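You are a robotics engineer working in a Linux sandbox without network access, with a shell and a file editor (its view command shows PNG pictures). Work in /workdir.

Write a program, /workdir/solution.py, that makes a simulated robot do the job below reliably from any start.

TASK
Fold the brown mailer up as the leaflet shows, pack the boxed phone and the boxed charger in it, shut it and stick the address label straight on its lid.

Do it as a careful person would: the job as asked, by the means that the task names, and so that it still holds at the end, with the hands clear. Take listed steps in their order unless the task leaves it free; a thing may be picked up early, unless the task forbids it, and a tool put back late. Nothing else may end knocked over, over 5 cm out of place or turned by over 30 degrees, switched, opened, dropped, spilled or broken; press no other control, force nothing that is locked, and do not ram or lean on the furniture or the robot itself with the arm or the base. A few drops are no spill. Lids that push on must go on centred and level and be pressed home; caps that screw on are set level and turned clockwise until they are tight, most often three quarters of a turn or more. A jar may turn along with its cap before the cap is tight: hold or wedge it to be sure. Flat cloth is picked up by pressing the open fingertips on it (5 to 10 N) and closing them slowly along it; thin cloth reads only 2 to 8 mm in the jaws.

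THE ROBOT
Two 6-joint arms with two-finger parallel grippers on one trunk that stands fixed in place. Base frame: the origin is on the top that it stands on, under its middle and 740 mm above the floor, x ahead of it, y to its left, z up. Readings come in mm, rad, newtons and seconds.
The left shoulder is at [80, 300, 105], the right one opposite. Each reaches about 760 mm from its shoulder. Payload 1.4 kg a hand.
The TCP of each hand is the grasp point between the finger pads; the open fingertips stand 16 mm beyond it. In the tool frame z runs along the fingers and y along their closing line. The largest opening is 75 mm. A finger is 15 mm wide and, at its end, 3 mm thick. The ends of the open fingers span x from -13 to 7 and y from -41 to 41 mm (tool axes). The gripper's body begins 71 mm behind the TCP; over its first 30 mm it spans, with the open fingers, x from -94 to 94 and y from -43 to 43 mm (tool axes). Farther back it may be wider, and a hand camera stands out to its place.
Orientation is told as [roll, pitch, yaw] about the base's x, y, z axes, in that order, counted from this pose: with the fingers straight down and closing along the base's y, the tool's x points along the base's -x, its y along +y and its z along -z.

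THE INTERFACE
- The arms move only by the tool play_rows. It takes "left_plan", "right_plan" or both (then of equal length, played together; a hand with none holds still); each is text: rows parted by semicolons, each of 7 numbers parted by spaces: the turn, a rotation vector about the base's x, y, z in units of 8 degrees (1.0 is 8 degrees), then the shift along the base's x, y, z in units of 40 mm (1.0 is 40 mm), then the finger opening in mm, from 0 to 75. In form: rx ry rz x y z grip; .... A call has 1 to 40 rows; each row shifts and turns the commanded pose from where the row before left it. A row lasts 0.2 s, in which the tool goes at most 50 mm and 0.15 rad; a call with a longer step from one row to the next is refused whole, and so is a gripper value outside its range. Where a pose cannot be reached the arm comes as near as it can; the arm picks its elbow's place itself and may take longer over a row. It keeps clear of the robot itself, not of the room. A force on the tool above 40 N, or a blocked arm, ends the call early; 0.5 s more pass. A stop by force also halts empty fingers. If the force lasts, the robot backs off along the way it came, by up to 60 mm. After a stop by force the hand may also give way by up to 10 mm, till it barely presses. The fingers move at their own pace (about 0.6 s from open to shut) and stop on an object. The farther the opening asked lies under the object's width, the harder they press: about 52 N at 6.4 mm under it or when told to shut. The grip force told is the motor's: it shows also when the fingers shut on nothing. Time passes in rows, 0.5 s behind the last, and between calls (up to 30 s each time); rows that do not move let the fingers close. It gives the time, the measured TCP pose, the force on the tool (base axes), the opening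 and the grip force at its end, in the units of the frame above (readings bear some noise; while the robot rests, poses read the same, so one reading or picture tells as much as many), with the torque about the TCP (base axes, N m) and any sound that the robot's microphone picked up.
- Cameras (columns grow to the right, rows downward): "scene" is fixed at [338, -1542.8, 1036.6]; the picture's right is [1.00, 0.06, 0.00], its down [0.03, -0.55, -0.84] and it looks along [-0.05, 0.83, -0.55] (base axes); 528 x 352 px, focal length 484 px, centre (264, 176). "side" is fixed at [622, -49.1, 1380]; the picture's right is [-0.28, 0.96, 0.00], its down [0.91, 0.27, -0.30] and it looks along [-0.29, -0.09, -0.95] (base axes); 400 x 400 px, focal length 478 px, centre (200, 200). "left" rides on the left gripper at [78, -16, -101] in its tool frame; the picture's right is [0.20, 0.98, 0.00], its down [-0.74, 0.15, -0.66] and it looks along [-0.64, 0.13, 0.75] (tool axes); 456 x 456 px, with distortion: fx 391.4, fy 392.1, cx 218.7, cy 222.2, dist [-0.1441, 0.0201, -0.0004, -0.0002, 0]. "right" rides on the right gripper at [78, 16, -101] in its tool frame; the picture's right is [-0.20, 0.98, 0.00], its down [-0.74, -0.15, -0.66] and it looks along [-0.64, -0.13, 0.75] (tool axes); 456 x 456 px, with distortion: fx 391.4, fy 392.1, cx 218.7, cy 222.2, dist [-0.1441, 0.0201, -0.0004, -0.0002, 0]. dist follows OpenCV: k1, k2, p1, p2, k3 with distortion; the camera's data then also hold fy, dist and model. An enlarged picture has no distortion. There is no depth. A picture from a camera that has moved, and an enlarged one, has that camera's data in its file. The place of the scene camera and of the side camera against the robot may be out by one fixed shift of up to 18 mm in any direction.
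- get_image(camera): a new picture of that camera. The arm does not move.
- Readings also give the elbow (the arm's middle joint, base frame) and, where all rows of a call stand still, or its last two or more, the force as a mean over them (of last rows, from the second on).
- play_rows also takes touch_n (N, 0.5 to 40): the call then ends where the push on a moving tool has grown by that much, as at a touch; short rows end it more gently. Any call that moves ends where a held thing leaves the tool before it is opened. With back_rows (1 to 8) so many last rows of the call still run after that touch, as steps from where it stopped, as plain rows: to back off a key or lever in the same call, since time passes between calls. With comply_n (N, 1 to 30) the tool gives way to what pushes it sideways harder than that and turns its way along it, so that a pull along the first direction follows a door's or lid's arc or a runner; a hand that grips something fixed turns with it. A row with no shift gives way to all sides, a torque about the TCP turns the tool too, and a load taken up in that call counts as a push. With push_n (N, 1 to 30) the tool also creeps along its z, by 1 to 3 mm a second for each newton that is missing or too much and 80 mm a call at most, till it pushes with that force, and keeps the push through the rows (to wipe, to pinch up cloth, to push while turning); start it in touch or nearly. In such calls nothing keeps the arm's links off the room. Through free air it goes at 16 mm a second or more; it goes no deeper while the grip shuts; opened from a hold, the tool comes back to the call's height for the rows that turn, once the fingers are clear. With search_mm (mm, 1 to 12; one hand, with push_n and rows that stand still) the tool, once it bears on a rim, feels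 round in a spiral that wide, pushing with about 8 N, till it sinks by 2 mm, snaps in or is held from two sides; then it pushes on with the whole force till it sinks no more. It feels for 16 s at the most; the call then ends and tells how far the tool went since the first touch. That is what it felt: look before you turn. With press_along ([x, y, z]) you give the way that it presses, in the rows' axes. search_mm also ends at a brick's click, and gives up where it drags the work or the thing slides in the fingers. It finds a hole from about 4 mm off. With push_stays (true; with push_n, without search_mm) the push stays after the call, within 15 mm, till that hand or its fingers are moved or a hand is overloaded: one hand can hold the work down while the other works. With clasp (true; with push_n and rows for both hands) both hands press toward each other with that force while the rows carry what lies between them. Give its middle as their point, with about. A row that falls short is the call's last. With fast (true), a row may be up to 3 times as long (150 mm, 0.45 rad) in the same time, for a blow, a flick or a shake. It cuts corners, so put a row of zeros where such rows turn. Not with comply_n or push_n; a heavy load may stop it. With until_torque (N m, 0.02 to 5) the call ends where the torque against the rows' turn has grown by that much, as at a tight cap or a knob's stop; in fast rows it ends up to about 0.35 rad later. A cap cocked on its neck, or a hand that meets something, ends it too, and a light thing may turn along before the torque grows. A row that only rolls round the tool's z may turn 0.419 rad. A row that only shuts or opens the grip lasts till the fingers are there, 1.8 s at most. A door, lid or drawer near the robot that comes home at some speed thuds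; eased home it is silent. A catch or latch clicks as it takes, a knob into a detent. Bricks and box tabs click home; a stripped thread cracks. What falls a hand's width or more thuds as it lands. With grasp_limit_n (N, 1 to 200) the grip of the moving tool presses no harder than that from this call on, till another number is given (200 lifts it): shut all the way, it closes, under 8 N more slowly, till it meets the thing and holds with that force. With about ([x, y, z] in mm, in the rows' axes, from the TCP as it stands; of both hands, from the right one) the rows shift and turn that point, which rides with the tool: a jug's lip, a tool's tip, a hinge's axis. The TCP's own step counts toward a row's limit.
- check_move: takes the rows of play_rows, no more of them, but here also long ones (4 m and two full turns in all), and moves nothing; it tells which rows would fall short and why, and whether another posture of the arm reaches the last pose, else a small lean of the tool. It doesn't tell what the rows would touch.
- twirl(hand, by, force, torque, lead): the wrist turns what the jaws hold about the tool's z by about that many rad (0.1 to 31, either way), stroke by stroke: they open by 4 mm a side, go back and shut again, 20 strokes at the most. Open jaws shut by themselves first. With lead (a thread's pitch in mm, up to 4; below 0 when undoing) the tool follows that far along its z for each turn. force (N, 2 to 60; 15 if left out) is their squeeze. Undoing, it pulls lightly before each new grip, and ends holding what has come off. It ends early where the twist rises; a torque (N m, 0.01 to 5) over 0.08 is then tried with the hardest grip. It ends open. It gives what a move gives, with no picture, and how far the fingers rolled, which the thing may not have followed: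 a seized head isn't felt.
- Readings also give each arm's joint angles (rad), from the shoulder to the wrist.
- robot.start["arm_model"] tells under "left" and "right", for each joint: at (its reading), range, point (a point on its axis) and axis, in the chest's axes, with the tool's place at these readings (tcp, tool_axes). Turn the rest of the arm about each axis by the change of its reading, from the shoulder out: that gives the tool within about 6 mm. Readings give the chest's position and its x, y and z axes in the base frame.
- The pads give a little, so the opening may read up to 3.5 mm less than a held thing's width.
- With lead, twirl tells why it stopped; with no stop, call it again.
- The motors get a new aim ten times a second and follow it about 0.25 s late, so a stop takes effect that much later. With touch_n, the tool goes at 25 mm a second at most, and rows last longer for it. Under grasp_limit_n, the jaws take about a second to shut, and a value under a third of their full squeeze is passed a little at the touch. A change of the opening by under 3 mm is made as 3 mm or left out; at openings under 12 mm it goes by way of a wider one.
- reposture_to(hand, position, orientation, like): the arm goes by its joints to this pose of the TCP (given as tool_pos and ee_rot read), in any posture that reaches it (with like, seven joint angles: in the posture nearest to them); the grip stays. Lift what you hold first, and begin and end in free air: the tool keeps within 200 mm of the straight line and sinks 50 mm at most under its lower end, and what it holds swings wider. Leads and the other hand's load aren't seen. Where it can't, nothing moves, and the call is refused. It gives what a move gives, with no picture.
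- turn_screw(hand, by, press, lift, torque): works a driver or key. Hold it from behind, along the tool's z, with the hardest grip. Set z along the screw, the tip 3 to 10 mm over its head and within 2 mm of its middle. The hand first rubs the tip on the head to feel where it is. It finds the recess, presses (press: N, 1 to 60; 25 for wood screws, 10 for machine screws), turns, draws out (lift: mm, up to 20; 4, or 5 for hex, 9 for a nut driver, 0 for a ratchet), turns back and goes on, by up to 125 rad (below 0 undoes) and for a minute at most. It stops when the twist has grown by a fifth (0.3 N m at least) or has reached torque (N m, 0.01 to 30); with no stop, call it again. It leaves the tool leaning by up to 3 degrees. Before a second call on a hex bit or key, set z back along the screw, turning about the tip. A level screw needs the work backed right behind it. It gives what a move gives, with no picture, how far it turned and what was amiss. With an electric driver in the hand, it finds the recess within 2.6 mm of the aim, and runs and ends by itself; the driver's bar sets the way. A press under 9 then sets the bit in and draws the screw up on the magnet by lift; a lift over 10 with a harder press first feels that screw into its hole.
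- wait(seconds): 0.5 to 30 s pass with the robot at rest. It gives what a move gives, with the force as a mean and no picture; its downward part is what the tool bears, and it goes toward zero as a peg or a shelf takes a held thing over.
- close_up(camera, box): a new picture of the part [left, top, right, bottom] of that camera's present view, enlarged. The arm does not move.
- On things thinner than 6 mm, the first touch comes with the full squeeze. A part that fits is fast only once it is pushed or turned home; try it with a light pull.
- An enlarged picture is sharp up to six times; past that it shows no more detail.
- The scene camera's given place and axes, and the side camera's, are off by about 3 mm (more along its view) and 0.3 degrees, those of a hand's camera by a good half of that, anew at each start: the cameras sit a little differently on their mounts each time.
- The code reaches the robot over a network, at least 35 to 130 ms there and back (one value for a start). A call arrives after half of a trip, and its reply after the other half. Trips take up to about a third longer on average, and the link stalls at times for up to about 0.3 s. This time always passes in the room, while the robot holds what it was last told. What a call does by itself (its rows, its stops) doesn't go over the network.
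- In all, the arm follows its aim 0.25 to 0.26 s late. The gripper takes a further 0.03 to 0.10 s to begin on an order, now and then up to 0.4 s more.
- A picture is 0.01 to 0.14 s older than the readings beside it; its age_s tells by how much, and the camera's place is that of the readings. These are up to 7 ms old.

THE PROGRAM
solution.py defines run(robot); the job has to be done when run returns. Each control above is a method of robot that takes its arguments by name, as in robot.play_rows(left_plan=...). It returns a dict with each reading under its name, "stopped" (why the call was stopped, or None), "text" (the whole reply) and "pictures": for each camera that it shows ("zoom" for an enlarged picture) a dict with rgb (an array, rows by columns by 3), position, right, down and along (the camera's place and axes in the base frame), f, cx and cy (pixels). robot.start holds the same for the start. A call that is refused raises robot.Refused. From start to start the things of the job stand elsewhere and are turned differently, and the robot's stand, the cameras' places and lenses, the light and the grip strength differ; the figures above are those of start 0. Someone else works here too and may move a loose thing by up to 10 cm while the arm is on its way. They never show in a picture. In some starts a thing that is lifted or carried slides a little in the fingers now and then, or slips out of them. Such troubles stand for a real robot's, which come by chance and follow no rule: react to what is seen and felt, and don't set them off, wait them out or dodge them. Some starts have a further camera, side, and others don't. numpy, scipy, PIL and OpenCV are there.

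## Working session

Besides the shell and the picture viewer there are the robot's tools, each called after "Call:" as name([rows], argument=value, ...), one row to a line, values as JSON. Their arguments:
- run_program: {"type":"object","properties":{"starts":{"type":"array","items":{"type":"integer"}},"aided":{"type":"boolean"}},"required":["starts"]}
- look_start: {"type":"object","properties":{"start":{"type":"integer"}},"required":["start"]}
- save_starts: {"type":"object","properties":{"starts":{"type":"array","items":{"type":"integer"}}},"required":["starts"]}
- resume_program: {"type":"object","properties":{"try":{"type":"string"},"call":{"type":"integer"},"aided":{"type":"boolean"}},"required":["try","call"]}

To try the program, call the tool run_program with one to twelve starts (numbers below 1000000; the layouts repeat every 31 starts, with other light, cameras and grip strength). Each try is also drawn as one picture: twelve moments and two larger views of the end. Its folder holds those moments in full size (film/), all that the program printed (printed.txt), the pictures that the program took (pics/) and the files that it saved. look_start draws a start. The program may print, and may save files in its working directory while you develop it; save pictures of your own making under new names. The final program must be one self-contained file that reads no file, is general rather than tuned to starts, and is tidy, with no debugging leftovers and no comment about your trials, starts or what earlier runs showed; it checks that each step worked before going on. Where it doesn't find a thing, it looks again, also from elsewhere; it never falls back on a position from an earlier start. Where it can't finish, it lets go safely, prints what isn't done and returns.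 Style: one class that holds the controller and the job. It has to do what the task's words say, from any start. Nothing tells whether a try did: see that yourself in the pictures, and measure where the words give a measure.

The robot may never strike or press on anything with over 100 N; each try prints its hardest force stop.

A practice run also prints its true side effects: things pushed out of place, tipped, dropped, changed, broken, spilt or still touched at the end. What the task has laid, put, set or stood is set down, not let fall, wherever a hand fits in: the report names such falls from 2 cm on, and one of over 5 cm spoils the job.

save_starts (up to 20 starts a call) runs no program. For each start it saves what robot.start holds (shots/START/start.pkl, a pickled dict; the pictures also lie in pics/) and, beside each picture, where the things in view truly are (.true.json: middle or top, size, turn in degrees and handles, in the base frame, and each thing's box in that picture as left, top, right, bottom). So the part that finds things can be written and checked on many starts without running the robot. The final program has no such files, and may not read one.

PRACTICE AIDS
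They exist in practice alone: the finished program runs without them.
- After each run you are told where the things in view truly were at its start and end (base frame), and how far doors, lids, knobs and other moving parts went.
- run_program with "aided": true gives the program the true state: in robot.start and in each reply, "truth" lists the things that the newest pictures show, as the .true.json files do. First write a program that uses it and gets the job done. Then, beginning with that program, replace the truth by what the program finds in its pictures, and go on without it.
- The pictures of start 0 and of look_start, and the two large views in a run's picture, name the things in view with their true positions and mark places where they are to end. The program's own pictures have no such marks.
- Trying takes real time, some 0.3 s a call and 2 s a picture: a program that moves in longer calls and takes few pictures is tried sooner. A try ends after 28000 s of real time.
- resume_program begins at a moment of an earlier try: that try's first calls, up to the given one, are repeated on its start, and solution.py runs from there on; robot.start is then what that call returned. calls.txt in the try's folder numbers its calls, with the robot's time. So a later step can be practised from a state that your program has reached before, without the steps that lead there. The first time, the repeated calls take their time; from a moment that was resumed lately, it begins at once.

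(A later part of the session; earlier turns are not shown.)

```bash
cd /workdir && ls && wc -l src/* && cat src/a_head.py src/b_arm.py
```

```text
__pycache__
dev
lg.sh
mk.sh
old
pics
runs
sh.sh
shots
show.sh
solution.py
src
start0
stp.sh
tools
view
vt.sh
   349 src/a_head.py
   209 src/b_arm.py
   122 src/c_plan.py
   185 src/d_see.py
   119 src/e_find.py
   127 src/e_look.py
   270 src/f_place.py
   181 src/g_fold.py
   166 src/h_job.py
   131 src/z_dev.py
  1859 total
"""Folds a roll-end mailer, packs a phone and a charger in it, shuts it and labels it.

Lengths are in mm and angles in degrees; joint angles alone are in radians. Poses are 4 x 4 matrices, and most
functions also take arrays of them. The mailer's frame has its origin under the middle of its floor, X toward the
front wall and Z up. A side of the mailer is named by the sign of its Y.
"""
import re
from functools import partial
from itertools import groupby, product
from types import SimpleNamespace as Record

import cv2
import numpy as np
from scipy.optimize import least_squares
from scipy.sparse import csr_matrix
from scipy.sparse.csgraph import dijkstra
from scipy.spatial import cKDTree
from scipy.spatial.distance import cdist
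from scipy.spatial.transform import Rotation

HANDS = ('left', 'right')
OTHER = {'left': 'right', 'right': 'left'}
OUTWARD = {'left': 1, 'right': -1}
SIDES = (1, -1)
JOINTS = [0, 1, 3, 4, 5, 6]
TOOL_DOWN = np.diag([-1.0, 1.0, -1.0])
WORLD = np.eye(4)
TIP = np.array([-3.0, 0.0, 16.0])
SAG_PER_NM = np.array([0.0, 0.1, 0.13, 0.42, 0.55, 0.0])
BASE_LEAN = np.array([0.0, -0.85, 0.0, 4.2, 0.0, 2.4])
# How far the joints' zeros, and the turn and place of an arm's base or of a camera, may be from what the robot tells.
DOUBTS = {'joints': (0.3, 0.4, 0.6, 2.3, 1.2, 2.3), 'base': (0.1, 0.1, 0.01, 1.2, 1.2, 1.2),
          'hand camera': (0.2, 0.2, 0.2, 1.7, 1.7, 1.7), 'fixed camera': (0.3, 0.3, 0.3, 12, 12, 12)}
GIVE_PER_N = 0.3
# Costs of a way to do a step: one that is taken without a search for a better place, and one that is never taken.
GOOD, HOPELESS = 7.0, 40.0

# The hand as balls (x, y, z, radius) in the tool's frame: one shut finger, from its tip back, and the rest.
FINGER = np.array([(1, 2, 12, 4), (-2, 3, -2, 7), (0, 6, -18, 8), (-24, 5, -18, 6), (-2, 10, -36, 10),
                   (-24, 10, -36, 10), (-44, 8, -36, 8), (-6, 14, -58, 13), (-32, 14, -58, 13), (-58, 14, -60, 13),
                   (-84, 14, -64, 12)], float)
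PALM = np.array([(x, y, -83, 13) for x in (-5, -31, -57, -83) for y in (-31, 31)]
                + [(-44, 0, z, 30) for z in (-100, -125, -150, -175)]
                + [(-82, 0, -105, 17), (-5, 0, -88, 15)] + [(x, 0, -119, 10) for x in (12, 32, 52)], float)
HAND_CAMERA = (83.0, 16.0, -112.0, 18.0)

SIZES = {'phone': (135.0, 56.0, 18.0), 'charger': (80.0, 46.0, 20.0), 'feeder': (118.0, 120.0, 75.0),
         'label': (90.0, 60.0, 75.0)}
LABEL_ON_FEEDER, LABEL_ASIDE = 38.0, 20.0
PEEL = [(5, 0, 12), (5, 0, 27), (15, 0, 47), (35, 0, 70)]

CARD = 3.0
# Each panel: parent, a point of its crease, the axis that folds it inward, and its outline in the flat blank.
PANELS = {
    'floor': (None, None, None, [(66.4, 108.2), (-66.4, 108.2), (-66.4, -108.2), (66.4, -108.2)]),
    'front': ('floor', (66.4, 0), (0, -1), [(66.4, -105), (129.3, -105), (129.3, -11), (119, -4), (119, 4),
                                            (129.3, 11), (129.3, 105), (66.4, 105)]),
    'back': ('floor', (-66.4, 0), (0, 1), [(-66.4, 105), (-129.3, 105), (-129.3, -105), (-66.4, -105)]),
    'lid': ('back', (-129.3, 0), (0, 1), [(-129.3, 97), (-259, 97), (-259, -97), (-129.3, -97)]),
    'flap': ('lid', (-259, 0), (0, 1), [(-259, 92.5), (-296, 92.5), (-310, 86), (-315.7, 72),
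                                        (-315.7, -72), (-310, -86), (-296, -92.5), (-259, -92.5)]),
}
EAR = [(69.3, 104.8), (127, 104.8), (125, 141.7), (111.3, 167), (69.3, 167)]
INNER_END = [(60.7, 238.5), (47, 238.5), (46, 241.5), (24, 241.5), (23, 238.5)]
for sign in SIDES:
    PANELS.update({(part, sign): (parent, (0, sign * crease), (sign, 0), [(x, sign * y) for x, y in outline][::sign])
                   for part, parent, crease, outline in (
        ('front ear', 'front', 104.8, EAR),
        ('back ear', 'back', 104.8, [(-x, y) for x, y in EAR[::-1]]),
        ('wing', 'lid', 96.4, [(-132.4, 96.4), (-134, 105), (-138, 114.6), (-146, 124), (-157, 133),
                               (-186, 150.7), (-233, 150.7), (-252, 96.4)]),
        ('outer', 'floor', 108.2, [(67.9, 108.2), (67.9, 171.2), (-67.9, 171.2), (-67.9, 108.2)]),
        ('rim', ('outer', sign), 171.2, [(63.6, 171.2), (63.6, 178), (-63.6, 178), (-63.6, 171.2)]),
        ('inner', ('rim', sign), 178.0, [(63.6, 178), *INNER_END, *[(-x, y) for x, y in INNER_END[::-1]],
                                         (-63.6, 178)]))})
HINGES = list(PANELS)[1:]
RANGES = {'front': (0, 140), 'back': (0, 120), 'lid': (-60, 92), 'flap': (-60, 125), 'front ear': (-80, 140),
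          'back ear': (-80, 140), 'wing': (-15, 140), 'outer': (0, 90), 'rim': (0, 99), 'inner': (0, 110)}
LEAST, MOST = np.transpose([(-np.inf, np.inf)] * 3 + [RANGES.get(name) or RANGES[name[0]] for name in HINGES])
WALLS = {1: 'front', -1: 'back'}
LID = ['lid', 'flap', ('wing', 1), ('wing', -1)]
FRONT = ['front', ('front ear', 1), ('front ear', -1)]
BACK = ['back', ('back ear', 1), ('back ear', -1), *LID]

# Steps of colour across an edge, as weights of the logarithms of red, green and blue that make them about one.
BRIGHT = np.full(3, 1 / 3)
BROWN = np.array([1.5, -1.0, -0.5]) / 0.2
TEAL = np.array([-1.0, 1.0, 0.0]) / 0.3
BLUE = np.array([-1.0, 0.0, 1.0]) / 0.6
CREAM = BRIGHT / 0.6 + np.array([0.5, 0.5, -1.0]) / 0.25
# The top of each thing: lines with its inside to their left, and the step of colour across them.
LOOKS = {
    'phone': [([(-42, -28), (67.5, -28), (67.5, 28), (-42, 28)], BRIGHT / 0.4),
              ([(-42, 28), (-67.5, 28), (-67.5, -28), (-42, -28), (-42, 28)], TEAL)],
    'charger': [([(40, -23), (40, 23), (-40, 23), (-40, -23), (40, -23)], BLUE)],
    'label': [([(15, 30), (-45, 30), (-45, -30), (15, -30)], BRIGHT / 0.9),
              ([(25, -30), (45, -30), (45, 30), (25, 30)], BRIGHT / 0.45),
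              ([(0, 60), (-97, 60), (-97, -60), (0, -60)], -BRIGHT / 0.6)]}


def vec(*values):
    return np.stack(np.broadcast_arrays(*values), -1).astype(float)


def norm(vector):
    return np.linalg.norm(vector, axis=-1)


def unit(vector):
    return np.asarray(vector, float) / np.maximum(norm(vector), 1e-9)[..., None]


def sin(degrees):
    return np.sin(np.radians(degrees))


def cos(degrees):
    return np.cos(np.radians(degrees))


def wrap(degrees, period=360.0):
    return (degrees + period / 2) % period - period / 2


def bearing(vector):
    return np.degrees(np.arctan2(vector[..., 1], vector[..., 0]))


def short_of(values, least):
    return np.maximum(0, least - values)


def grid(*axes):
    """Every combination of the axes' values, one to a row."""
    return vec(*np.meshgrid(*axes, indexing='ij')).reshape(-1, len(axes))


def rotation(vector):
    """The rotation matrix of a rotation vector."""
    vector = np.radians(vector)
    return Rotation.from_rotvec(vector.reshape(-1, 3)).as_matrix().reshape(*vector.shape, 3)


def rotation_vector(matrix):
    axes = matrix[..., :3, :3]
    return np.degrees(Rotation.from_matrix(axes.reshape(-1, 3, 3)).as_rotvec()).reshape(axes.shape[:-1])


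def pose(axes, place=(0, 0, 0)):
    matrix = np.zeros(np.broadcast_shapes(np.shape(axes)[:-2], np.shape(place)[:-1]) + (4, 4))
    matrix[..., :3, :3], matrix[..., :3, 3], matrix[..., 3, 3] = axes, place, 1
    return matrix


def shift(offset):
    return pose(WORLD[:3, :3], offset)


def raised(matrix, height):
    return shift(vec(0, 0, height)) @ matrix


def rotate(matrix, vector):
    return (matrix[..., :3, :3] @ np.asarray(vector, float)[..., None])[..., 0]


def turn(vector, centre):
    """The motion that turns by a rotation vector about a point."""
    axes = rotation(vector)
    return pose(axes, centre - rotate(axes, centre))


def flat_pose(x, y, yaw):
    return pose(rotation(vec(0, 0, yaw)), vec(x, y, 0))


def yaw_of(matrix):
    return bearing(matrix[..., :2, 0])


def inverse(matrix):
    axes = np.swapaxes(matrix[..., :3, :3], -1, -2)
    return pose(axes, -rotate(axes, matrix[..., :3, 3]))


def apply(matrix, points):
    """Where each pose takes a point, or each of a row of points."""
    place = matrix[..., :3, 3] if np.ndim(points) == 1 else matrix[..., None, :3, 3]
    return np.asarray(points, float) @ np.swapaxes(matrix[..., :3, :3], -1, -2) + place


def between(first, last, part):
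    part = np.asarray(part, float)[..., None]
    axes = rotation(part * rotation_vector(last @ inverse(first))) @ first[:3, :3]
    return pose(axes, first[:3, 3] + part * (last - first)[:3, 3])


def tool_axes(camera, lean=0.0, roll=0.0):
    """Axes of a tool whose camera is at the given bearing.

    With lean the fingers point away from the camera's side, with roll they swing along their closing line.
    """
    return rotation(vec(0, 0, camera + 180)) @ rotation(vec(0, -lean, 0)) @ rotation(vec(roll, 0, 0)) @ TOOL_DOWN


def tip_pose(axes, place, point=TIP):
    """The pose of the TCP that puts a point of the tool at a place."""
    return pose(axes, place - rotate(axes, point))


def pitched_axes(side, lean, pitch):
    """Axes of a tool that closes along X with its camera to one side of the mailer, pitched to point toward -X."""
    return rotation(vec(0, pitch, 0)) @ tool_axes(90 * side, lean)


def rolled_axes(lean, roll):
    """Axes of a tool that closes along Y with its camera to the mailer's front, rolled to point toward -Y."""
    return rotation(vec(-roll, 0, 0)) @ tool_axes(0, lean)


def axes_along(fingers, camera):
    return np.array([camera, np.cross(fingers, camera), fingers]).T


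def wall_point(end, angle, radius, y, behind=0.0):
    """A point of the front or the back wall folded by an angle, or so far behind its outer face."""
    return vec(end * (66.4 + radius * cos(angle) + behind * sin(angle)), y,
               CARD / 2 + radius * sin(angle) - behind * cos(angle))


def lid_point(rise, short, above):
    """A point over the lid, so far short of its end, when it rises at an angle from the upright back wall."""
    return vec(-66.4, 0, 64.5) + rotate(rotation(vec(0, -rise, 0)), (129.7 - short, 0, above))


def flap_point(rise, curl, radius, above=CARD / 2, short=0.0):
    """A point over the flap, when that is folded by `curl` on the rising lid."""
    return lid_point(rise, short, 0) + rotate(rotation(vec(0, curl - rise, 0)), (radius, 0, above))


def backed(matrix, distance):
    return matrix @ shift((0, 0, -distance))


def panel_poses(folds):
    """The motions that take the panels from the flat blank to their folded places."""
    creases, axes = (np.array([(*PANELS[name][k], z) for name in HINGES]) for k, z in ((1, CARD / 2), (2, 0)))
    turns = np.moveaxis(turn(axes * vec(*[folds.get(name, 0.0) for name in HINGES])[..., None], creases), -3, 0)
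    poses = {'floor': np.broadcast_to(WORLD, turns[0].shape)}
    for name, fold in zip(HINGES, turns):
        poses[name] = poses[PANELS[name][0]] @ fold
    return poses


def unpack(state):
    """The pose and the folds that a row of numbers stands for."""
    return flat_pose(*state.T[:3]), dict(zip(HINGES, state.T[3:]))


def block(frame, low, high):
    """An obstacle: the pose of a cuboid's middle, with its half sizes for a last row."""
    matrix = frame @ shift(np.add(low, high) / 2)
    matrix[..., 3, :3] = np.subtract(high, low) / 2
    return matrix


def gaps(balls, blocks):
    """The distance from each ball to the nearest block, below zero within it."""
    beyond = abs((balls[..., None, :, :3] - blocks[..., None, :3, 3]) @ blocks[..., :3, :3]) - blocks[..., 3:, :3]
    x, y, z = np.moveaxis(beyond, -1, 0)
    outside = np.sqrt(np.maximum(x, 0) ** 2 + np.maximum(y, 0) ** 2 + np.maximum(z, 0) ** 2)
    return (outside + np.minimum(np.maximum(np.maximum(x, y), z), 0)).min(-2) - balls[..., 3]


def apart(balls, others):
    """How far two sets of balls are from each other; the robot wants more room between the thick parts."""
    first, second = balls[..., :3], others[:, :3]
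    squares = (first ** 2).sum(-1)[..., None] + (second ** 2).sum(-1) - 2 * first @ second.T
    radii = balls[..., 3:] + others[:, 3] + 8 + 10 * ((balls[..., 3:] > 15) & (others[:, 3] > 15))
    return (np.sqrt(np.maximum(squares, 0)) - radii).min((-1, -2))


def stop(place, axes, give=(0, 0, 0), folds=None, opening=0.0, point=TIP, firm=0.0, then=None):
    """Where a point of the tool is to be in the mailer's frame, while the mailer has these folds.

    `give` holds the turns about the tool's own axes that count as little. A `firm` stop is made slowly, with the
    command up to that far ahead of the loaded tool. `then` is called with the task once the tool is there.
    """
    return Record(place=np.array(place, float), axes=axes, give=np.array(give, float), folds=folds or {},
                  opening=opening, point=np.array(point, float), firm=firm, then=then)


def astride(first, second, axes, **more):
    """A stop with a fingertip at each of two points, to which the tool tilts from its given axes."""
    span = second - first
    tilt = np.cross(unit(span * (1, 1, 0)), (0, 0, 1)) * bearing(vec(norm(span[:2]), span[2]))
    return stop((first + second) / 2, rotation(tilt) @ axes, (0, 12, 0), opening=min(75, norm(span)), **more)


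def brace(spot, play=(20, 40), axes=None, force=21, skip=(), start=0):
    """How the other hand holds the mailer from a given stop on: within `play` of a spot, with one of some axes."""
    if axes is None:
        axes = tool_axes(*grid(range(0, 360, 30), (0, 12, 24, 36), (-14, 0, 14)).T)
    return Record(spot=vec(*spot), play=vec(*play, 0), axes=axes, force=force, skip=skip, start=start)


def way(stops, skip=(), hold=None, cost=0.0, result=None, hands=HANDS, grasp=None, until=None):
    """One way to do a step: a hand's stops, the panels that it may touch, and the folds that it should leave.

    The stops from `until` on are only planned: they must stay possible, but wait for a new look.
    """
    return Record(stops=stops, skip=skip, hold=hold, cost=cost, result=result or {}, hands=hands, grasp=grasp,
                  until=until)


def eye_of(picture):
    return pose(np.array([picture['right'], picture['down'], picture['along']]).T, picture['position'])


def require(condition, failure):
    if not condition:
        raise RuntimeError(failure)


def six_numbers(matrix):
    return np.r_[rotation_vector(matrix), matrix[:3, 3]]


def from_six(numbers):
    return pose(rotation(numbers[:3]), numbers[3:])


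def along_lines(corners, spacing):
    """Evenly spaced points on a chain of lines, and the lines' directions there."""
    corners = vec(*np.transpose(corners), 0)
    pairs = [(a + (b - a) * (k + 0.5) / count, unit(b - a)) for a, b in zip(corners, corners[1:])
             for count in [int(round(norm(b - a) / spacing))] for k in range(count)]
    return np.swapaxes(pairs, 0, 1)


def hidden(eye, rays, balls):
    """Whether each ray from an eye meets a ball."""
    distance = norm(balls[..., :3] - eye)
    width = np.where(distance > 1.5 * balls[..., 3], (balls[..., 3] + 5) / distance, 0)
    return (unit(balls[..., :3] - eye) @ unit(rays).T > np.sqrt(short_of(width ** 2, 1))[..., None]).any(-2)


# This hold stands in the rising lid's way, which bends the lid back and leaves the mailer open to the hands.
LID_BRACE = brace((33, 0, 7), (5, 30), pitched_axes(*grid(SIDES, (0, 12), [14]).T), skip=BACK)


class MailerJob:
    """The controller of both arms, what they see, and the job."""

    def __init__(self, robot):
        self.robot = robot
        self.reading = robot.start
        self.arms = {hand: self.arm_geometry(robot.start['arm_model'][hand]) for hand in HANDS}
        self.cameras = dict(robot.start['pictures'])
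        self.fixed_cameras = [camera for camera in ('side', 'scene') if camera in self.cameras]
        self.errors = {part: np.zeros(6) for part in (*product(HANDS, ('joints', 'base', 'hand camera')),
                                                      *product(self.fixed_cameras, ['fixed camera']))}
        self.grip = {hand: np.clip(self.opening(hand), 0, 75) for hand in HANDS}
        self.aim, self.sent, self.heard = {}, {}, ''
        self.anchor(*HANDS)
        self.hand_camera = {hand: inverse(self.read_pose(hand)) @ eye_of(self.cameras[hand]) for hand in HANDS}
        self.sheet = self.flat_sheet()
        self.box, self.edge, self.wall = None, np.inf, self.arms['left'].foot[1] + 120
        self.folds = dict.fromkeys(HINGES, 0.0)
        self.things, self.packed, self.load = {}, [], dict.fromkeys(HANDS, np.zeros((0, 4)))
        self.tones, self.backdrop, self.fast, self.margins = {}, [], set(), {}
        self.random = np.random.default_rng(0)

    # ---------------------------------------------------------------- kinematics

    def arm_geometry(self, model):
        """The arm's axes and links in the posture nearest to the model's that points the tool straight down."""
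        chest = np.array(self.reading['chest position'])
        arm = Record(at=np.array(model['at'])[JOINTS], range=np.array(model['range'])[JOINTS].T,
                     point=np.array(model['point'])[JOINTS] + chest, axis=unit(np.array(model['axis'])[JOINTS]))
        home = vec(0, *arm.at[1:3], np.pi - arm.at[1:3].sum(), np.pi / 2, 0)
        links = self.links(arm, home)
        arm.rest = arm.at
        arm.at, arm.axis, arm.point = home, rotate(links, arm.axis), rotate(links, arm.point) + links[:, :3, 3]
        arm.tool = links[5] @ pose(rotation(rotation_vector(np.array(model['tool_axes']).T)), model['tcp'] + chest)
        arm.foot, wrist = arm.point[0] * [1, 1, 0], vec(*arm.point[5, :2], arm.point[4, 2])
        arm.plane = [complex(x - arm.foot[0], z) for x, _, z in (*arm.point[1:4], wrist)]
        arm.wrist = apply(inverse(arm.tool), wrist)
        arm.sense = np.sign([arm.axis[0, 2], 1, 1, 1, arm.axis[4, 0], arm.axis[5, 2]])
        return arm

    @staticmethod
    def links(arm, joints):
        links = turn(arm.axis * np.degrees(joints - arm.at)[..., None], arm.point)
        for j in range(1, 6):
            links[..., j, :, :] = links[..., j - 1, :, :] @ links[..., j, :, :]
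        return links

    def forward(self, hand, joints):
        return self.links(self.arms[hand], joints)[..., 5, :, :] @ self.arms[hand].tool

    def solve(self, hand, target):
        """The joint angles of a pose, and by how many degrees they stay within their ranges."""
        arm = self.arms[hand]
        wrist = apply(target, arm.wrist) - arm.foot
        heading = np.arctan2(wrist[..., 1], wrist[..., 0])
        axes = target[..., :3, :3] * np.diag(TOOL_DOWN)
        level = (axes[..., 0, :] + 1j * axes[..., 1, :]) * np.exp(-1j * heading)[..., None]
        pitch = np.arctan2(level[..., 2].real, axes[..., 2, 2])
        swing = -np.arcsin(np.clip(level[..., 2].imag, -1, 1))
        spin = np.arctan2(level[..., 0].imag, level[..., 1].imag)
        shoulder, elbow, knuckle, centre = arm.plane
        upper, fore = elbow - shoulder, knuckle - elbow
        span = norm(wrist[..., :2]) + 1j * wrist[..., 2] + (knuckle - centre) * np.exp(-1j * pitch) - shoulder
        cosine = (abs(span) ** 2 - abs(upper) ** 2 - abs(fore) ** 2) / (2 * abs(upper) * abs(fore))
        bend = np.angle(fore / upper) + np.arccos(np.clip(cosine, -1, 1))
        lift = -np.angle(span / (upper + fore * np.exp(-1j * bend)))
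        joints = arm.at + arm.sense * vec(heading, lift, bend, pitch - lift - bend, swing, spin)
        low, high = self.limits(hand)
        room = np.degrees(np.minimum(joints - low, high - joints).min(-1))
        return joints, np.min([room, 100 * (0.95 - cosine), self.unfolded(joints)], 0)

    def limits(self, hand):
        return self.arms[hand].range + np.radians(self.errors[hand, 'joints'])

    @staticmethod
    def unfolded(joints):
        """By how many degrees the elbow may bend further before the hand meets its own arm."""
        return 169 - np.degrees(joints[..., 2] + joints[..., 3] / 2)

    def sag(self, hand, joints):
        """How far the arm's own weight bends each joint beyond its reading."""
        arm = self.arms[hand]
        links, point = self.links(arm, joints), arm.point
        middles = np.array([point[0], (point[1] + point[2]) / 2, (point[2] + point[3]) / 2 + [40, 0, 0], point[4],
                            point[5] + [0, 0, 20], point[5] + [-5, 0, -50]])
        borne = np.triu(np.ones((6, 6))) * vec(0, 1.3, 0.9, 0.45, 0.35, 0.7) * 9.81e-3
        lever = (borne @ (rotate(links, middles) + links[..., :3, 3])
                 - borne.sum(1)[:, None] * (rotate(links, point) + links[..., :3, 3]))
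        return SAG_PER_NM * np.cross(lever, rotate(links, arm.axis))[..., 2]

    def correction(self, hand, joints):
        """The motion from where the TCP reads at these joint angles to where it truly is.

        The joints' offsets turn the tool in its resting posture, but don't shift it there.
        """
        arm, offsets = self.arms[hand], np.radians(self.errors[hand, 'joints'])
        bent, base = joints + offsets + np.radians(self.sag(hand, joints)), BASE_LEAN + self.errors[hand, 'base']
        true, read, true_rest, read_rest = self.forward(hand, np.array([bent, joints, arm.rest + offsets, arm.rest]))
        return shift(base[3:] - (true_rest - read_rest)[:3, 3]) @ turn(base[:3], arm.foot) @ true @ inverse(read)

    # ---------------------------------------------------------------- readings

    def joints(self, hand):
        return np.array(self.reading[hand + '_joint angles'])[JOINTS]

    def read_pose(self, hand):
        axes = Rotation.from_euler('xyz', self.reading[hand + '_ee_rot']).as_matrix()
        return pose(axes @ TOOL_DOWN, self.reading[hand + '_tool_pos'])

    def tool(self, hand):
        return self.correction(hand, self.joints(hand)) @ self.read_pose(hand)

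    def tip(self, hand):
        return apply(self.tool(hand), TIP)

    def lag(self, hand):
        return apply(self.aim[hand], TIP) - self.tip(hand)

    def force(self, hand):
        return np.array(self.reading.get(hand + '_mean force', self.reading[hand + '_wrist_force']))

    def opening(self, hand):
        return self.reading[hand + '_gripper_width']

    def take(self, reply):
        self.reading = reply
        self.heard += ' '.join(re.findall('heard:.*', reply['text']))

    def wait(self, seconds):
        self.take(self.robot.wait(seconds=seconds))

    # ---------------------------------------------------------------- motion

    def anchor(self, *hands):
        """Count the next rows from where the hands have got to."""
        for hand in hands:
            self.aim[hand], self.sent[hand] = self.tool(hand), self.read_pose(hand)

    def command(self, hand, target):
        """The pose to ask for so that the TCP truly gets to the target."""
        asked = target
        for _ in range(2):
            asked = inverse(self.correction(hand, self.solve(hand, asked)[0])) @ target
        return asked

    def row(self, hand, target, opening):
        last = self.sent[hand]
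        if not np.allclose(target, self.aim[hand], atol=1e-6):
            self.sent[hand] = self.command(hand, target)
        self.aim[hand], self.grip[hand] = target, opening
        numbers = [*rotation_vector(self.sent[hand] @ inverse(last)) / 8, *(self.sent[hand] - last)[:3, 3] / 40]
        return ' '.join(f'{number:.5f}' for number in numbers) + f' {opening:.1f}'

    def move(self, hand, *path, grip=None, step=10.0, rest=0, both=False, **options):
        """Take a hand through poses in rows of `step` mm, and return whether it got to the end.

        `grip` is an opening to take at once, or a list of openings to reach along with the poses. With `both`, the
        other hand goes along as if the two were one body.
        """
        path, other = path or [self.aim[hand]], inverse(self.aim[hand]) @ self.aim[OTHER[hand]]
        grips = np.broadcast_to(self.grip[hand] if grip is None else grip, len(path))
        rows = [(self.aim[hand], self.grip[hand] if np.ndim(grip) else grips[0])]
        for target, opening in zip(path, grips):
            last, was = rows[-1]
            count = max(norm((target - last)[:3, 3]) / step, norm(rotation_vector(target @ inverse(last))) / min(7, step))
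            parts = np.linspace(0, 1, int(count) + 2)[1:]
            rows += zip(between(last, target, parts), was + parts * (opening - was))
        rows = rows[1:] + rows[-1:] * rest
        for first in range(0, len(rows), 40):
            plans = {hand + '_plan': ';'.join(self.row(hand, *row) for row in rows[first:first + 40])}
            if both:
                plans[OTHER[hand] + '_plan'] = ';'.join(self.row(OTHER[hand], target @ other, opening)
                                                        for target, opening in rows[first:first + 40])
            self.take(self.robot.play_rows(**plans, **options))
            if self.reading['stopped'] or 'out of reach' in self.reading['text']:
                self.anchor(hand)
                slipped = re.search(r'row (\d+).*left the tool', self.reading['text'])
                if not slipped:
                    return False
                poses, openings = zip(*rows[first + int(slipped[1]):] or rows[-1:])
                return self.move(hand, *poses, grip=openings, step=1.2 * step, **options)
        return True

    def nudge(self, hand, offset, **options):
        return self.move(hand, shift(offset) @ self.aim[hand], **options)

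    def strain(self, hand, goal, most, grip=None, within=2.5):
        """Lead the command ahead of a loaded tool, by `most` mm at the most, until its tip is at the goal."""
        for share in (0.75, 1, 1):
            lead = share * self.lag(hand)
            if not self.move(hand, shift(lead * most / max(most, norm(lead))) @ goal, grip=grip, step=4):
                return False
            if norm(apply(goal, TIP) - self.tip(hand)) < within:
                break
        return True

    def press(self, hand, force, rows=9):
        """Bear on what lies just below the fingers, and keep bearing on it."""
        return self.move(hand, rest=rows, push_n=force, press_along=[0, 0, -1], push_stays=True)

    def rise(self, hand, height):
        self.anchor(hand)
        return self.nudge(hand, vec(0, 0, height), step=12)

    def withdraw(self, hand, distance):
        self.anchor(hand)
        return self.move(hand, backed(self.aim[hand], distance), step=12)
```

```bash
cd /workdir && cat src/c_plan.py src/d_see.py
```

```text
    # ---------------------------------------------------------------- keeping clear

    def balls(self, hand, target, joints, opening):
        """The hand and its arm as balls; the first four are the ends of the fingers."""
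        arm = self.arms[hand]
        parts = np.vstack([np.repeat(FINGER, 2, 0), PALM, vec(*HAND_CAMERA) * [1, -OUTWARD[hand], 1, 1],
                           self.load[hand]])
        finger = np.r_[np.tile(SIDES, len(FINGER)), np.zeros(len(parts) - 2 * len(FINGER))]
        parts[finger < 0, 1] *= -1
        spread = np.multiply.outer(opening, finger / 2)[..., None] * target[..., None, :3, 1]
        lift, bend, pitch = np.moveaxis(np.exp(-1j * np.cumsum((joints - arm.at)[..., 1:4, None], -2)), -2, 0)
        shoulder, elbow, knuckle, wrist = arm.plane
        upper, fore = (elbow - shoulder) * lift, (knuckle - elbow) * bend
        spots = shoulder + np.concatenate([upper * np.linspace(0.5, 1, 3), upper + fore * np.linspace(0.06 + 0.2j, 1, 6),
                                           upper + fore + (wrist - knuckle + vec(0, 62)) * pitch], -1)
        level = spots.real * np.exp(1j * arm.sense[0] * joints[..., :1])
        centres = np.concatenate([apply(target, parts[:, :3]) + spread,
                                  arm.foot + vec(level.real, level.imag, spots.imag)], -2)
        return vec(*np.moveaxis(centres, -1, 0), np.r_[parts[:, 3], np.full(spots.shape[-1], 40.0)])

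    def balls_at(self, hand, target, opening=0.0):
        return self.balls(hand, target, self.solve(hand, target)[0], opening)

    def balls_now(self, hand):
        return self.balls(hand, self.tool(hand), self.joints(hand), self.opening(hand))

    def room_blocks(self, skip=()):
        """The table, the robot's pole and shoulders, all that lies behind and beside it, and the things."""
        blocks = [block(WORLD, (-500, -1500, -60), (min(self.edge, 900), 1500, 0)),
                  block(WORLD, (-50, -50, 0), (50, 50, 900)), block(WORLD, (-500, -1500, 0), (-60, 1500, 500)),
                  *[block(shift(self.arms[hand].foot), (-42, -42, 0), (42, 42, 145)) for hand in HANDS],
                  block(WORLD, (-500, self.wall - 8, -300), (1500, 1500, 900))]
        if not self.things:
            return blocks + [block(WORLD, (170, -1500, 0), (900, 1500, SIZES['feeder'][2]))]
        return blocks + [block(frame, np.multiply(SIZES[name], (-0.5, -0.5, 0)), np.multiply(SIZES[name], (0.5, 0.5, 1)))
                         for name, frame in self.things.items() if name not in skip]

    def surroundings(self, box=None, folds=None, skip=()):
        """The room's blocks and the mailer's panels, as they are or as they will be."""
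        box, blocks = self.box if box is None else box, self.room_blocks(skip)
        for name, panel in panel_poses({**self.folds, **(folds or {})}).items():
            if name not in skip and box is not None:
                low, high = np.min(PANELS[name][3], 0), np.max(PANELS[name][3], 0) - (25 * (name[0] == 'wing'), 0)
                blocks.append(block(box @ panel, (*low, 0), (*high, CARD)))
        return np.stack(np.broadcast_arrays(*blocks, WORLD if box is None else box)[:-1], -3)

    def trouble(self, hand, target, blocks, opening=0.0, other=None, margin=5.0):
        """Zero where the arm reaches a pose with room to spare, and the greater the less it does."""
        joints, room = self.solve(hand, target)
        balls = self.balls(hand, target, joints, opening)
        trouble = short_of(room, margin) ** 2 + (short_of(gaps(balls[..., 4:, :], blocks), margin) ** 2).sum(-1) / 4
        return trouble if other is None else trouble + short_of(apart(balls, other), margin + 4) ** 2 / 4

    def route(self, hand, first, last, blocks, opening, wary):
        """Poses through free air from one pose to another, along which every joint turns evenly; None if none."""
        weight, (low, high) = np.degrees(vec(7, 7, 6, 4, 3.5, 2)), self.limits(hand)
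        ends, other = np.clip(self.solve(hand, np.array([first, last]))[0], low, high), self.balls_now(OTHER[hand])

        def steps(a, b, size):
            return np.linspace(a, b, int(norm((b - a) * weight) / size) + 2)[1:]

        def clearance(joints):
            balls = self.balls(hand, self.forward(hand, joints), joints, opening)
            return np.min([gaps(balls, blocks).min(-1), apart(balls, other) + 8, 6 * self.unfolded(joints)], 0)

        def free(a, b, margin):
            joints = steps(a, b, 18)
            near_ends = (end_gaps - 2 + 0.1 * norm((joints[:, None] - ends) * weight)).min(1)
            return (clearance(joints) >= np.minimum(margin, near_ends)).all()

        def sample():
            lifted = shift(vec(*self.random.normal(0, 60, 2), self.random.uniform(0, 220))) @ between(
                first, last, np.clip(self.random.uniform(-0.3, 1.3), 0, 1))
            spread = self.random.normal(0, self.random.choice([0.1, 0.3, 0.6]), 6)
            return np.clip(self.solve(hand, lifted)[0] + spread, low + 0.07, high - 0.07)

        def search(margin, tries):
            if free(*ends, margin):
                return list(ends)
            trees = [[[end]] for end in ends]
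            for _ in range(tries):
                joints, reached = sample(), []
                for tree in trees:
                    way = tree[norm((np.array([way[-1] for way in tree]) - joints) * weight).argmin()]
                    for end in (joints, steps(way[-1], joints, 90)[0]):
                        if free(way[-1], end, margin):
                            tree.append(way + [end])
                            reached += [tree[-1]] * (end is joints)
                            break
                if len(reached) == 2:
                    return shorten(reached[0] + reached[1][-2::-1], margin)
            return None

        def shorten(way, margin):
            for _ in range(4):
                way = way[:1] + [q for a, b in zip(way, way[1:]) for q in steps(a, b, 90)]
                short, k = way[:1], 0
                while k < len(way) - 1:
                    k = next(n for n in range(len(way) - 1, k, -1) if n == k + 1 or free(way[k], way[n], margin))
                    short.append(way[k])
                way = short[::-1]
            return way

        end_gaps = clearance(ends)
        way = wary and search(45, 300) or search(24, 150) or search(12, 300) or search(4, 400)
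        return way and [*self.forward(hand, np.vstack([steps(a, b, 42) for a, b in zip(way, way[1:])]))[:-1], last]

    def travel(self, hand, goal, grip=None, blocks=None):
        """Move a hand through free air as near to a goal as it reaches, and make up for what the arm falls short."""
        (joints, room), (low, high) = self.solve(hand, goal), self.limits(hand)
        if room < 1:
            goal = self.forward(hand, np.clip(joints, low + 0.03, high - 0.03))
        blocks = self.surroundings() if blocks is None else blocks
        for attempt in range(3):
            self.anchor(hand)
            path = self.route(hand, self.aim[hand], goal, blocks, self.grip[hand] if grip is None else grip, attempt > 0)
            require(path, f'the {hand} arm finds no free way')
            if self.move(hand, *path, grip=grip, step=45):
                self.anchor(hand)
                return norm(self.tip(hand) - apply(goal, TIP)) < 2.5 or self.move(hand, goal)
        raise RuntimeError(f'the {hand} arm was stopped on its way')

    # ---------------------------------------------------------------- pictures

    def view(self, camera, picture):
        """A picture as the logarithms of its colours, at twice its size and blank where the robot is in the way."""
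        rgb, focal, centre = picture['rgb'], vec(picture['f'], picture.get('fy', picture['f'])), vec(picture['cx'], picture['cy'])
        if 'dist' in picture:
            lens = np.array([[focal[0], 0, centre[0]], [0, focal[1], centre[1]], [0, 0, 1]])
            rgb = cv2.undistort(rgb, lens, np.array(picture['dist'], float))
        colour = cv2.resize(np.log(cv2.GaussianBlur(rgb.astype(np.float32), (0, 0), 0.7) + 6), None, fx=2, fy=2)
        view = Record(camera=camera, colour=colour, focal=2 * focal, centre=2 * centre, given=eye_of(picture),
                      joints=self.joints(camera) if camera in HANDS else None)
        view.eye = self.eye(view)
        pixels = grid(*[np.arange(4, size, 8) for size in colour.shape[:2]])[:, ::-1]
        rays = rotate(view.eye, vec(*((pixels - view.centre) / view.focal).T, 1))
        stands = [(-z / 4, 0, z, 50 if z < 60 else 25) for z in range(0, 900, 30)]
        stands += [(*self.arms[hand].foot[:2], z, 42) for hand in HANDS for z in (10, 60, 110, 160)]
        robot = hidden(view.eye[:3, 3], rays, np.vstack([stands, *map(self.balls_now, HANDS)]))
        robot = robot.reshape(len(range(4, len(colour), 8)), -1).astype(np.uint8)
        colour[cv2.resize(robot, colour.shape[1::-1], interpolation=cv2.INTER_NEAREST) > 0] = np.nan
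        colour[[0, -1]] = colour[:, [0, -1]] = np.nan
        view.tone = cv2.resize(colour @ BROWN, None, fx=0.25, fy=0.25, interpolation=cv2.INTER_AREA)
        return view

    def eye(self, view):
        """Where the camera of a view truly stood."""
        if view.camera not in HANDS:
            return view.given @ from_six(self.errors[view.camera, 'fixed camera'])
        return self.correction(view.camera, view.joints) @ view.given @ from_six(self.errors[view.camera, 'hand camera'])

    def snap(self, camera):
        return self.view(camera, self.robot.get_image(camera=camera)['pictures'][camera])

    def zoom(self, camera, points, margin=30.0):
        """An enlarged view of some points by a fixed camera."""
        picture = self.cameras[camera]
        size = np.array(picture['rgb'].shape[1::-1])
        local = apply(inverse(eye_of(picture)), points)
        pixels = picture['f'] * local[:, :2] / local[:, 2:] + (picture['cx'], picture['cy'])
        share = ((np.ptp(pixels, axis=0) / 2 + picture['f'] * margin / local[:, 2].mean()) / size).max()
        half = size * np.clip(share, 1 / 12, 1 / 2)
        middle = np.clip((pixels.min(0) + pixels.max(0)) / 2, half, size - half)
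        reply = self.robot.close_up(camera=camera, box=[int(k) for k in (*middle - half, *middle + half)])
        return self.view(camera, reply['pictures']['zoom'])

    def park(self, hand, points, blocks=None, balls=None):
        """Take a hand to where it hides the least of some points from the fixed cameras, clear of blocks and balls."""
        heading, radius, height = grid(np.arange(-10, 100, 15) * OUTWARD[hand], (190, 250, 320), (170, 230, 290)).T
        places = self.arms[hand].foot + vec(radius * cos(heading), radius * sin(heading), height)
        axes = tool_axes(heading + 180, (radius + 1.6 * height - 470) / 7)
        poses = np.array([self.tool(hand), *tip_pose(axes, places)])
        joints = self.solve(hand, poses)[0]
        shade = [hidden(eye, points - eye, self.balls(hand, poses, joints, self.grip[hand])).mean(-1)
                 for eye in (eye_of(self.cameras[camera])[:3, 3] for camera in self.fixed_cameras)]
        trouble = self.trouble(hand, poses, self.surroundings() if blocks is None else blocks, self.grip[hand],
                               self.balls_now(OTHER[hand]) if balls is None else balls, 15)
        best = np.argmin(np.dot((20, 10)[:len(shade)], shade) + norm(joints - joints[0]) / 2 + trouble / 20)
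        if best:
            self.travel(hand, poses[best])

    # ---------------------------------------------------------------- outlines

    @staticmethod
    def flat_sheet():
        """Points on the edges of all panels, and a map of which panel lies at each half millimetre of the blank."""
        chart, edges = np.full((1300, 1300), 255, np.uint8), []
        for panel, (*_, corners) in enumerate(PANELS.values()):
            cv2.fillPoly(chart, [np.int32(2 * np.array(corners)[:, ::-1] + 650)], panel)
            edges += [(*point, *way, panel) for point, way in zip(*along_lines([*corners, corners[0]], 5))]
        edges = np.array(edges)
        return Record(chart=chart, points=edges[:, :3], ways=edges[:, 3:6], panel=edges[:, 6].astype(int))

    def mailer_points(self, box=None, folds=None):
        panels = np.array(list(panel_poses({**self.folds, **(folds or {})}).values()))[self.sheet.panel]
        return apply(self.box if box is None else box, rotate(panels, self.sheet.points) + panels[:, :3, 3])

    def mailer_outline(self, view, box, folds):
        """The edges of the faces that a camera sees, with their insides to the left."""
        sheet, eye = self.sheet, view.eye[:3, 3]
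        panels = box @ np.array(list(panel_poses(folds).values()))
        eyes = apply(inverse(panels), eye)
        facing = np.sign(eyes[sheet.panel, 2])
        own = panels[sheet.panel]
        points = rotate(own, sheet.points + np.cross(sheet.ways, WORLD[2, :3]) + vec(0, 0, CARD * (facing > 0))) + own[:, :3, 3]
        ways, sight = rotate(own, sheet.ways) * facing[:, None], unit(points - eye)

        def depths(probes):
            """How far behind each probe every panel lies in the line of sight; infinite where it does not."""
            rays = apply(inverse(panels), probes) - eyes[:, None]
            part = (CARD / 2 - eyes[:, None, 2]) / (rays[..., 2] + 1e-9)
            x, y = np.moveaxis(np.clip(2 * (eyes[:, None] + part[..., None] * rays) + 650, 0, 1299).astype(int), -1, 0)[:2]
            return np.where(sheet.chart[x, y] == np.arange(len(panels))[:, None], (part - 1) * norm(probes - eye), np.inf)

        across = unit(np.cross(sight, ways))
        within, beyond = depths(points - 1.5 * across), depths(points + 3 * across).min(0)
        within[sheet.panel, np.arange(len(points))] = np.inf
        seen = (within.min(0) > -1) & (beyond > 8)
        return Record(points=points, ways=ways, seen=seen, tint=BROWN * np.isinf(beyond)[:, None],
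                      shade=np.isfinite(beyond) / 0.3)

    @staticmethod
    def thing_outline(name, frame, spacing=5.0):
        lines = [(*point, *way, *tint) for corners, tint in LOOKS[name]
                 for point, way in zip(*along_lines(corners, spacing))]
        points, ways, tint = np.split(np.array(lines), 3, 1)
        return Record(points=apply(frame, points + vec(0, 0, SIZES[name][2])), ways=rotate(frame, ways), tint=tint,
                      seen=np.ones(len(lines), bool), shade=np.zeros(len(lines)))

    @staticmethod
    def edge_outline(*corners):
        points, ways = along_lines(corners, 8)
        return Record(points=points, ways=ways, tint=np.tile(CREAM, (len(points), 1)), seen=np.ones(len(points), bool),
                      shade=np.zeros(len(points)))

    # ---------------------------------------------------------------- matching outlines to pictures

    @staticmethod
    def project(view, points):
        local = apply(inverse(view.eye), points)
        scale = view.focal / np.maximum(local[..., 2:], 1)
        return scale * local[..., :2] + view.centre, scale

    def contrast(self, view, outline, offsets, span, motion=WORLD):
        """How well the colours step across an outline shifted outward by each offset; NaN where it isn't seen.

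        Also returns the outline's pixels and the pixel step of one millimetre outward.
        """
        points = apply(motion, outline.points)
        pixels, scale = self.project(view, points)
        ahead = unit(self.project(view, apply(motion, outline.points + outline.ways))[0] - pixels)
        outward = scale * vec(-ahead[..., 1], ahead[..., 0])
        colours = []
        for side in (-1, 0, 1):
            spots = pixels[..., None, :] + outward[..., None, :] * (
                np.array(offsets)[:, None] + side * np.maximum(span, 3 / scale[..., None, :1]))
            spots = np.clip(spots, 0, np.subtract(view.colour.shape[1::-1], 1)).astype(int)
            colours.append(view.colour[spots[..., 1], spots[..., 0]])
        strength = (((colours[0] - colours[2]) * outline.tint[:, None]).sum(-1)
                    + outline.shade[:, None] * np.ptp(np.array(colours) @ BRIGHT, axis=0))
        return np.where(outline.seen[:, None], strength, np.nan), pixels, outward

    def support(self, views, outline, slack=2.0):
        """The contrast, from 0 to 1, at each point of an outline that one of the views shows."""
        offsets = np.linspace(-slack, slack, 5)
        found = np.concatenate([self.contrast(view, outline(view), offsets, 2.0)[0].max(1) for view in views])
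        return np.clip(found[np.isfinite(found)], 0, 1)

    def search(self, views, outline, motions, span):
        """The motion that takes an outline to where the views show it best."""
        scores = np.zeros(len(motions))
        for view in views:
            edges = outline(view)
            few = np.flatnonzero(edges.seen & (edges.shade == 0))
            edges = Record(**{key: part[few[::1 + len(few) // 60]] for key, part in vars(edges).items()})
            for first in range(0, len(motions), 2000):
                strength = self.contrast(view, edges, [0], span, motions[first:first + 2000])[0]
                scores[first:first + 2000] += np.nansum(np.clip(strength, -0.5, 1) - 0.2, (1, 2))
        return motions[scores.argmax()]

    def fit(self, views, outline, spread, reaches):
        """The change, of about the given spread, that lays `outline(view, change)` on the edges in the views.

        Also returns how much the edges tell about it, as the inverse of its covariance.
        """
        change, prior = np.zeros(len(spread)), np.diag(np.asarray(spread, float) ** -2)
        for reach in reaches:
            slopes, misses, weights = [], [], []
            offsets = np.linspace(-reach, reach, 1 + 2 * min(30, int(2 * reach)))
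            for view in views:
                strength, pixels, outward = self.contrast(view, outline(view, change), offsets, max(1.5, reach / 8))
                best = (np.nan_to_num(strength) * np.exp(-0.5 * (offsets / reach) ** 2)).argmax(1)
                peak = strength[np.arange(len(best)), best]
                found = (peak > 0.35) & (np.isfinite(strength).mean(1) > 0.6)
                moved = [self.project(view, outline(view, change + 0.2 * way).points)[0] for way in np.eye(len(change))]
                slopes.append((((moved - pixels) * outward).sum(-1) / 0.2 / (outward ** 2).sum(-1).clip(1e-9)).T[found])
                misses.append(offsets[best][found])
                weights.append(np.minimum(peak[found], 1))
            slope, miss, weight = map(np.concatenate, (slopes, misses, weights))
            step = np.zeros(len(change))
            for width in np.geomspace(reach, max(1, reach / 5), 6):
                trust = weight / (1 + ((miss - slope @ step) / width) ** 2) / max(2, reach / 2) ** 2
                information = slope.T @ (slope * trust[:, None])
                step = np.linalg.solve(information + prior, slope.T @ (trust * miss) - prior @ change)
            change = change + step
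        return change, information
```

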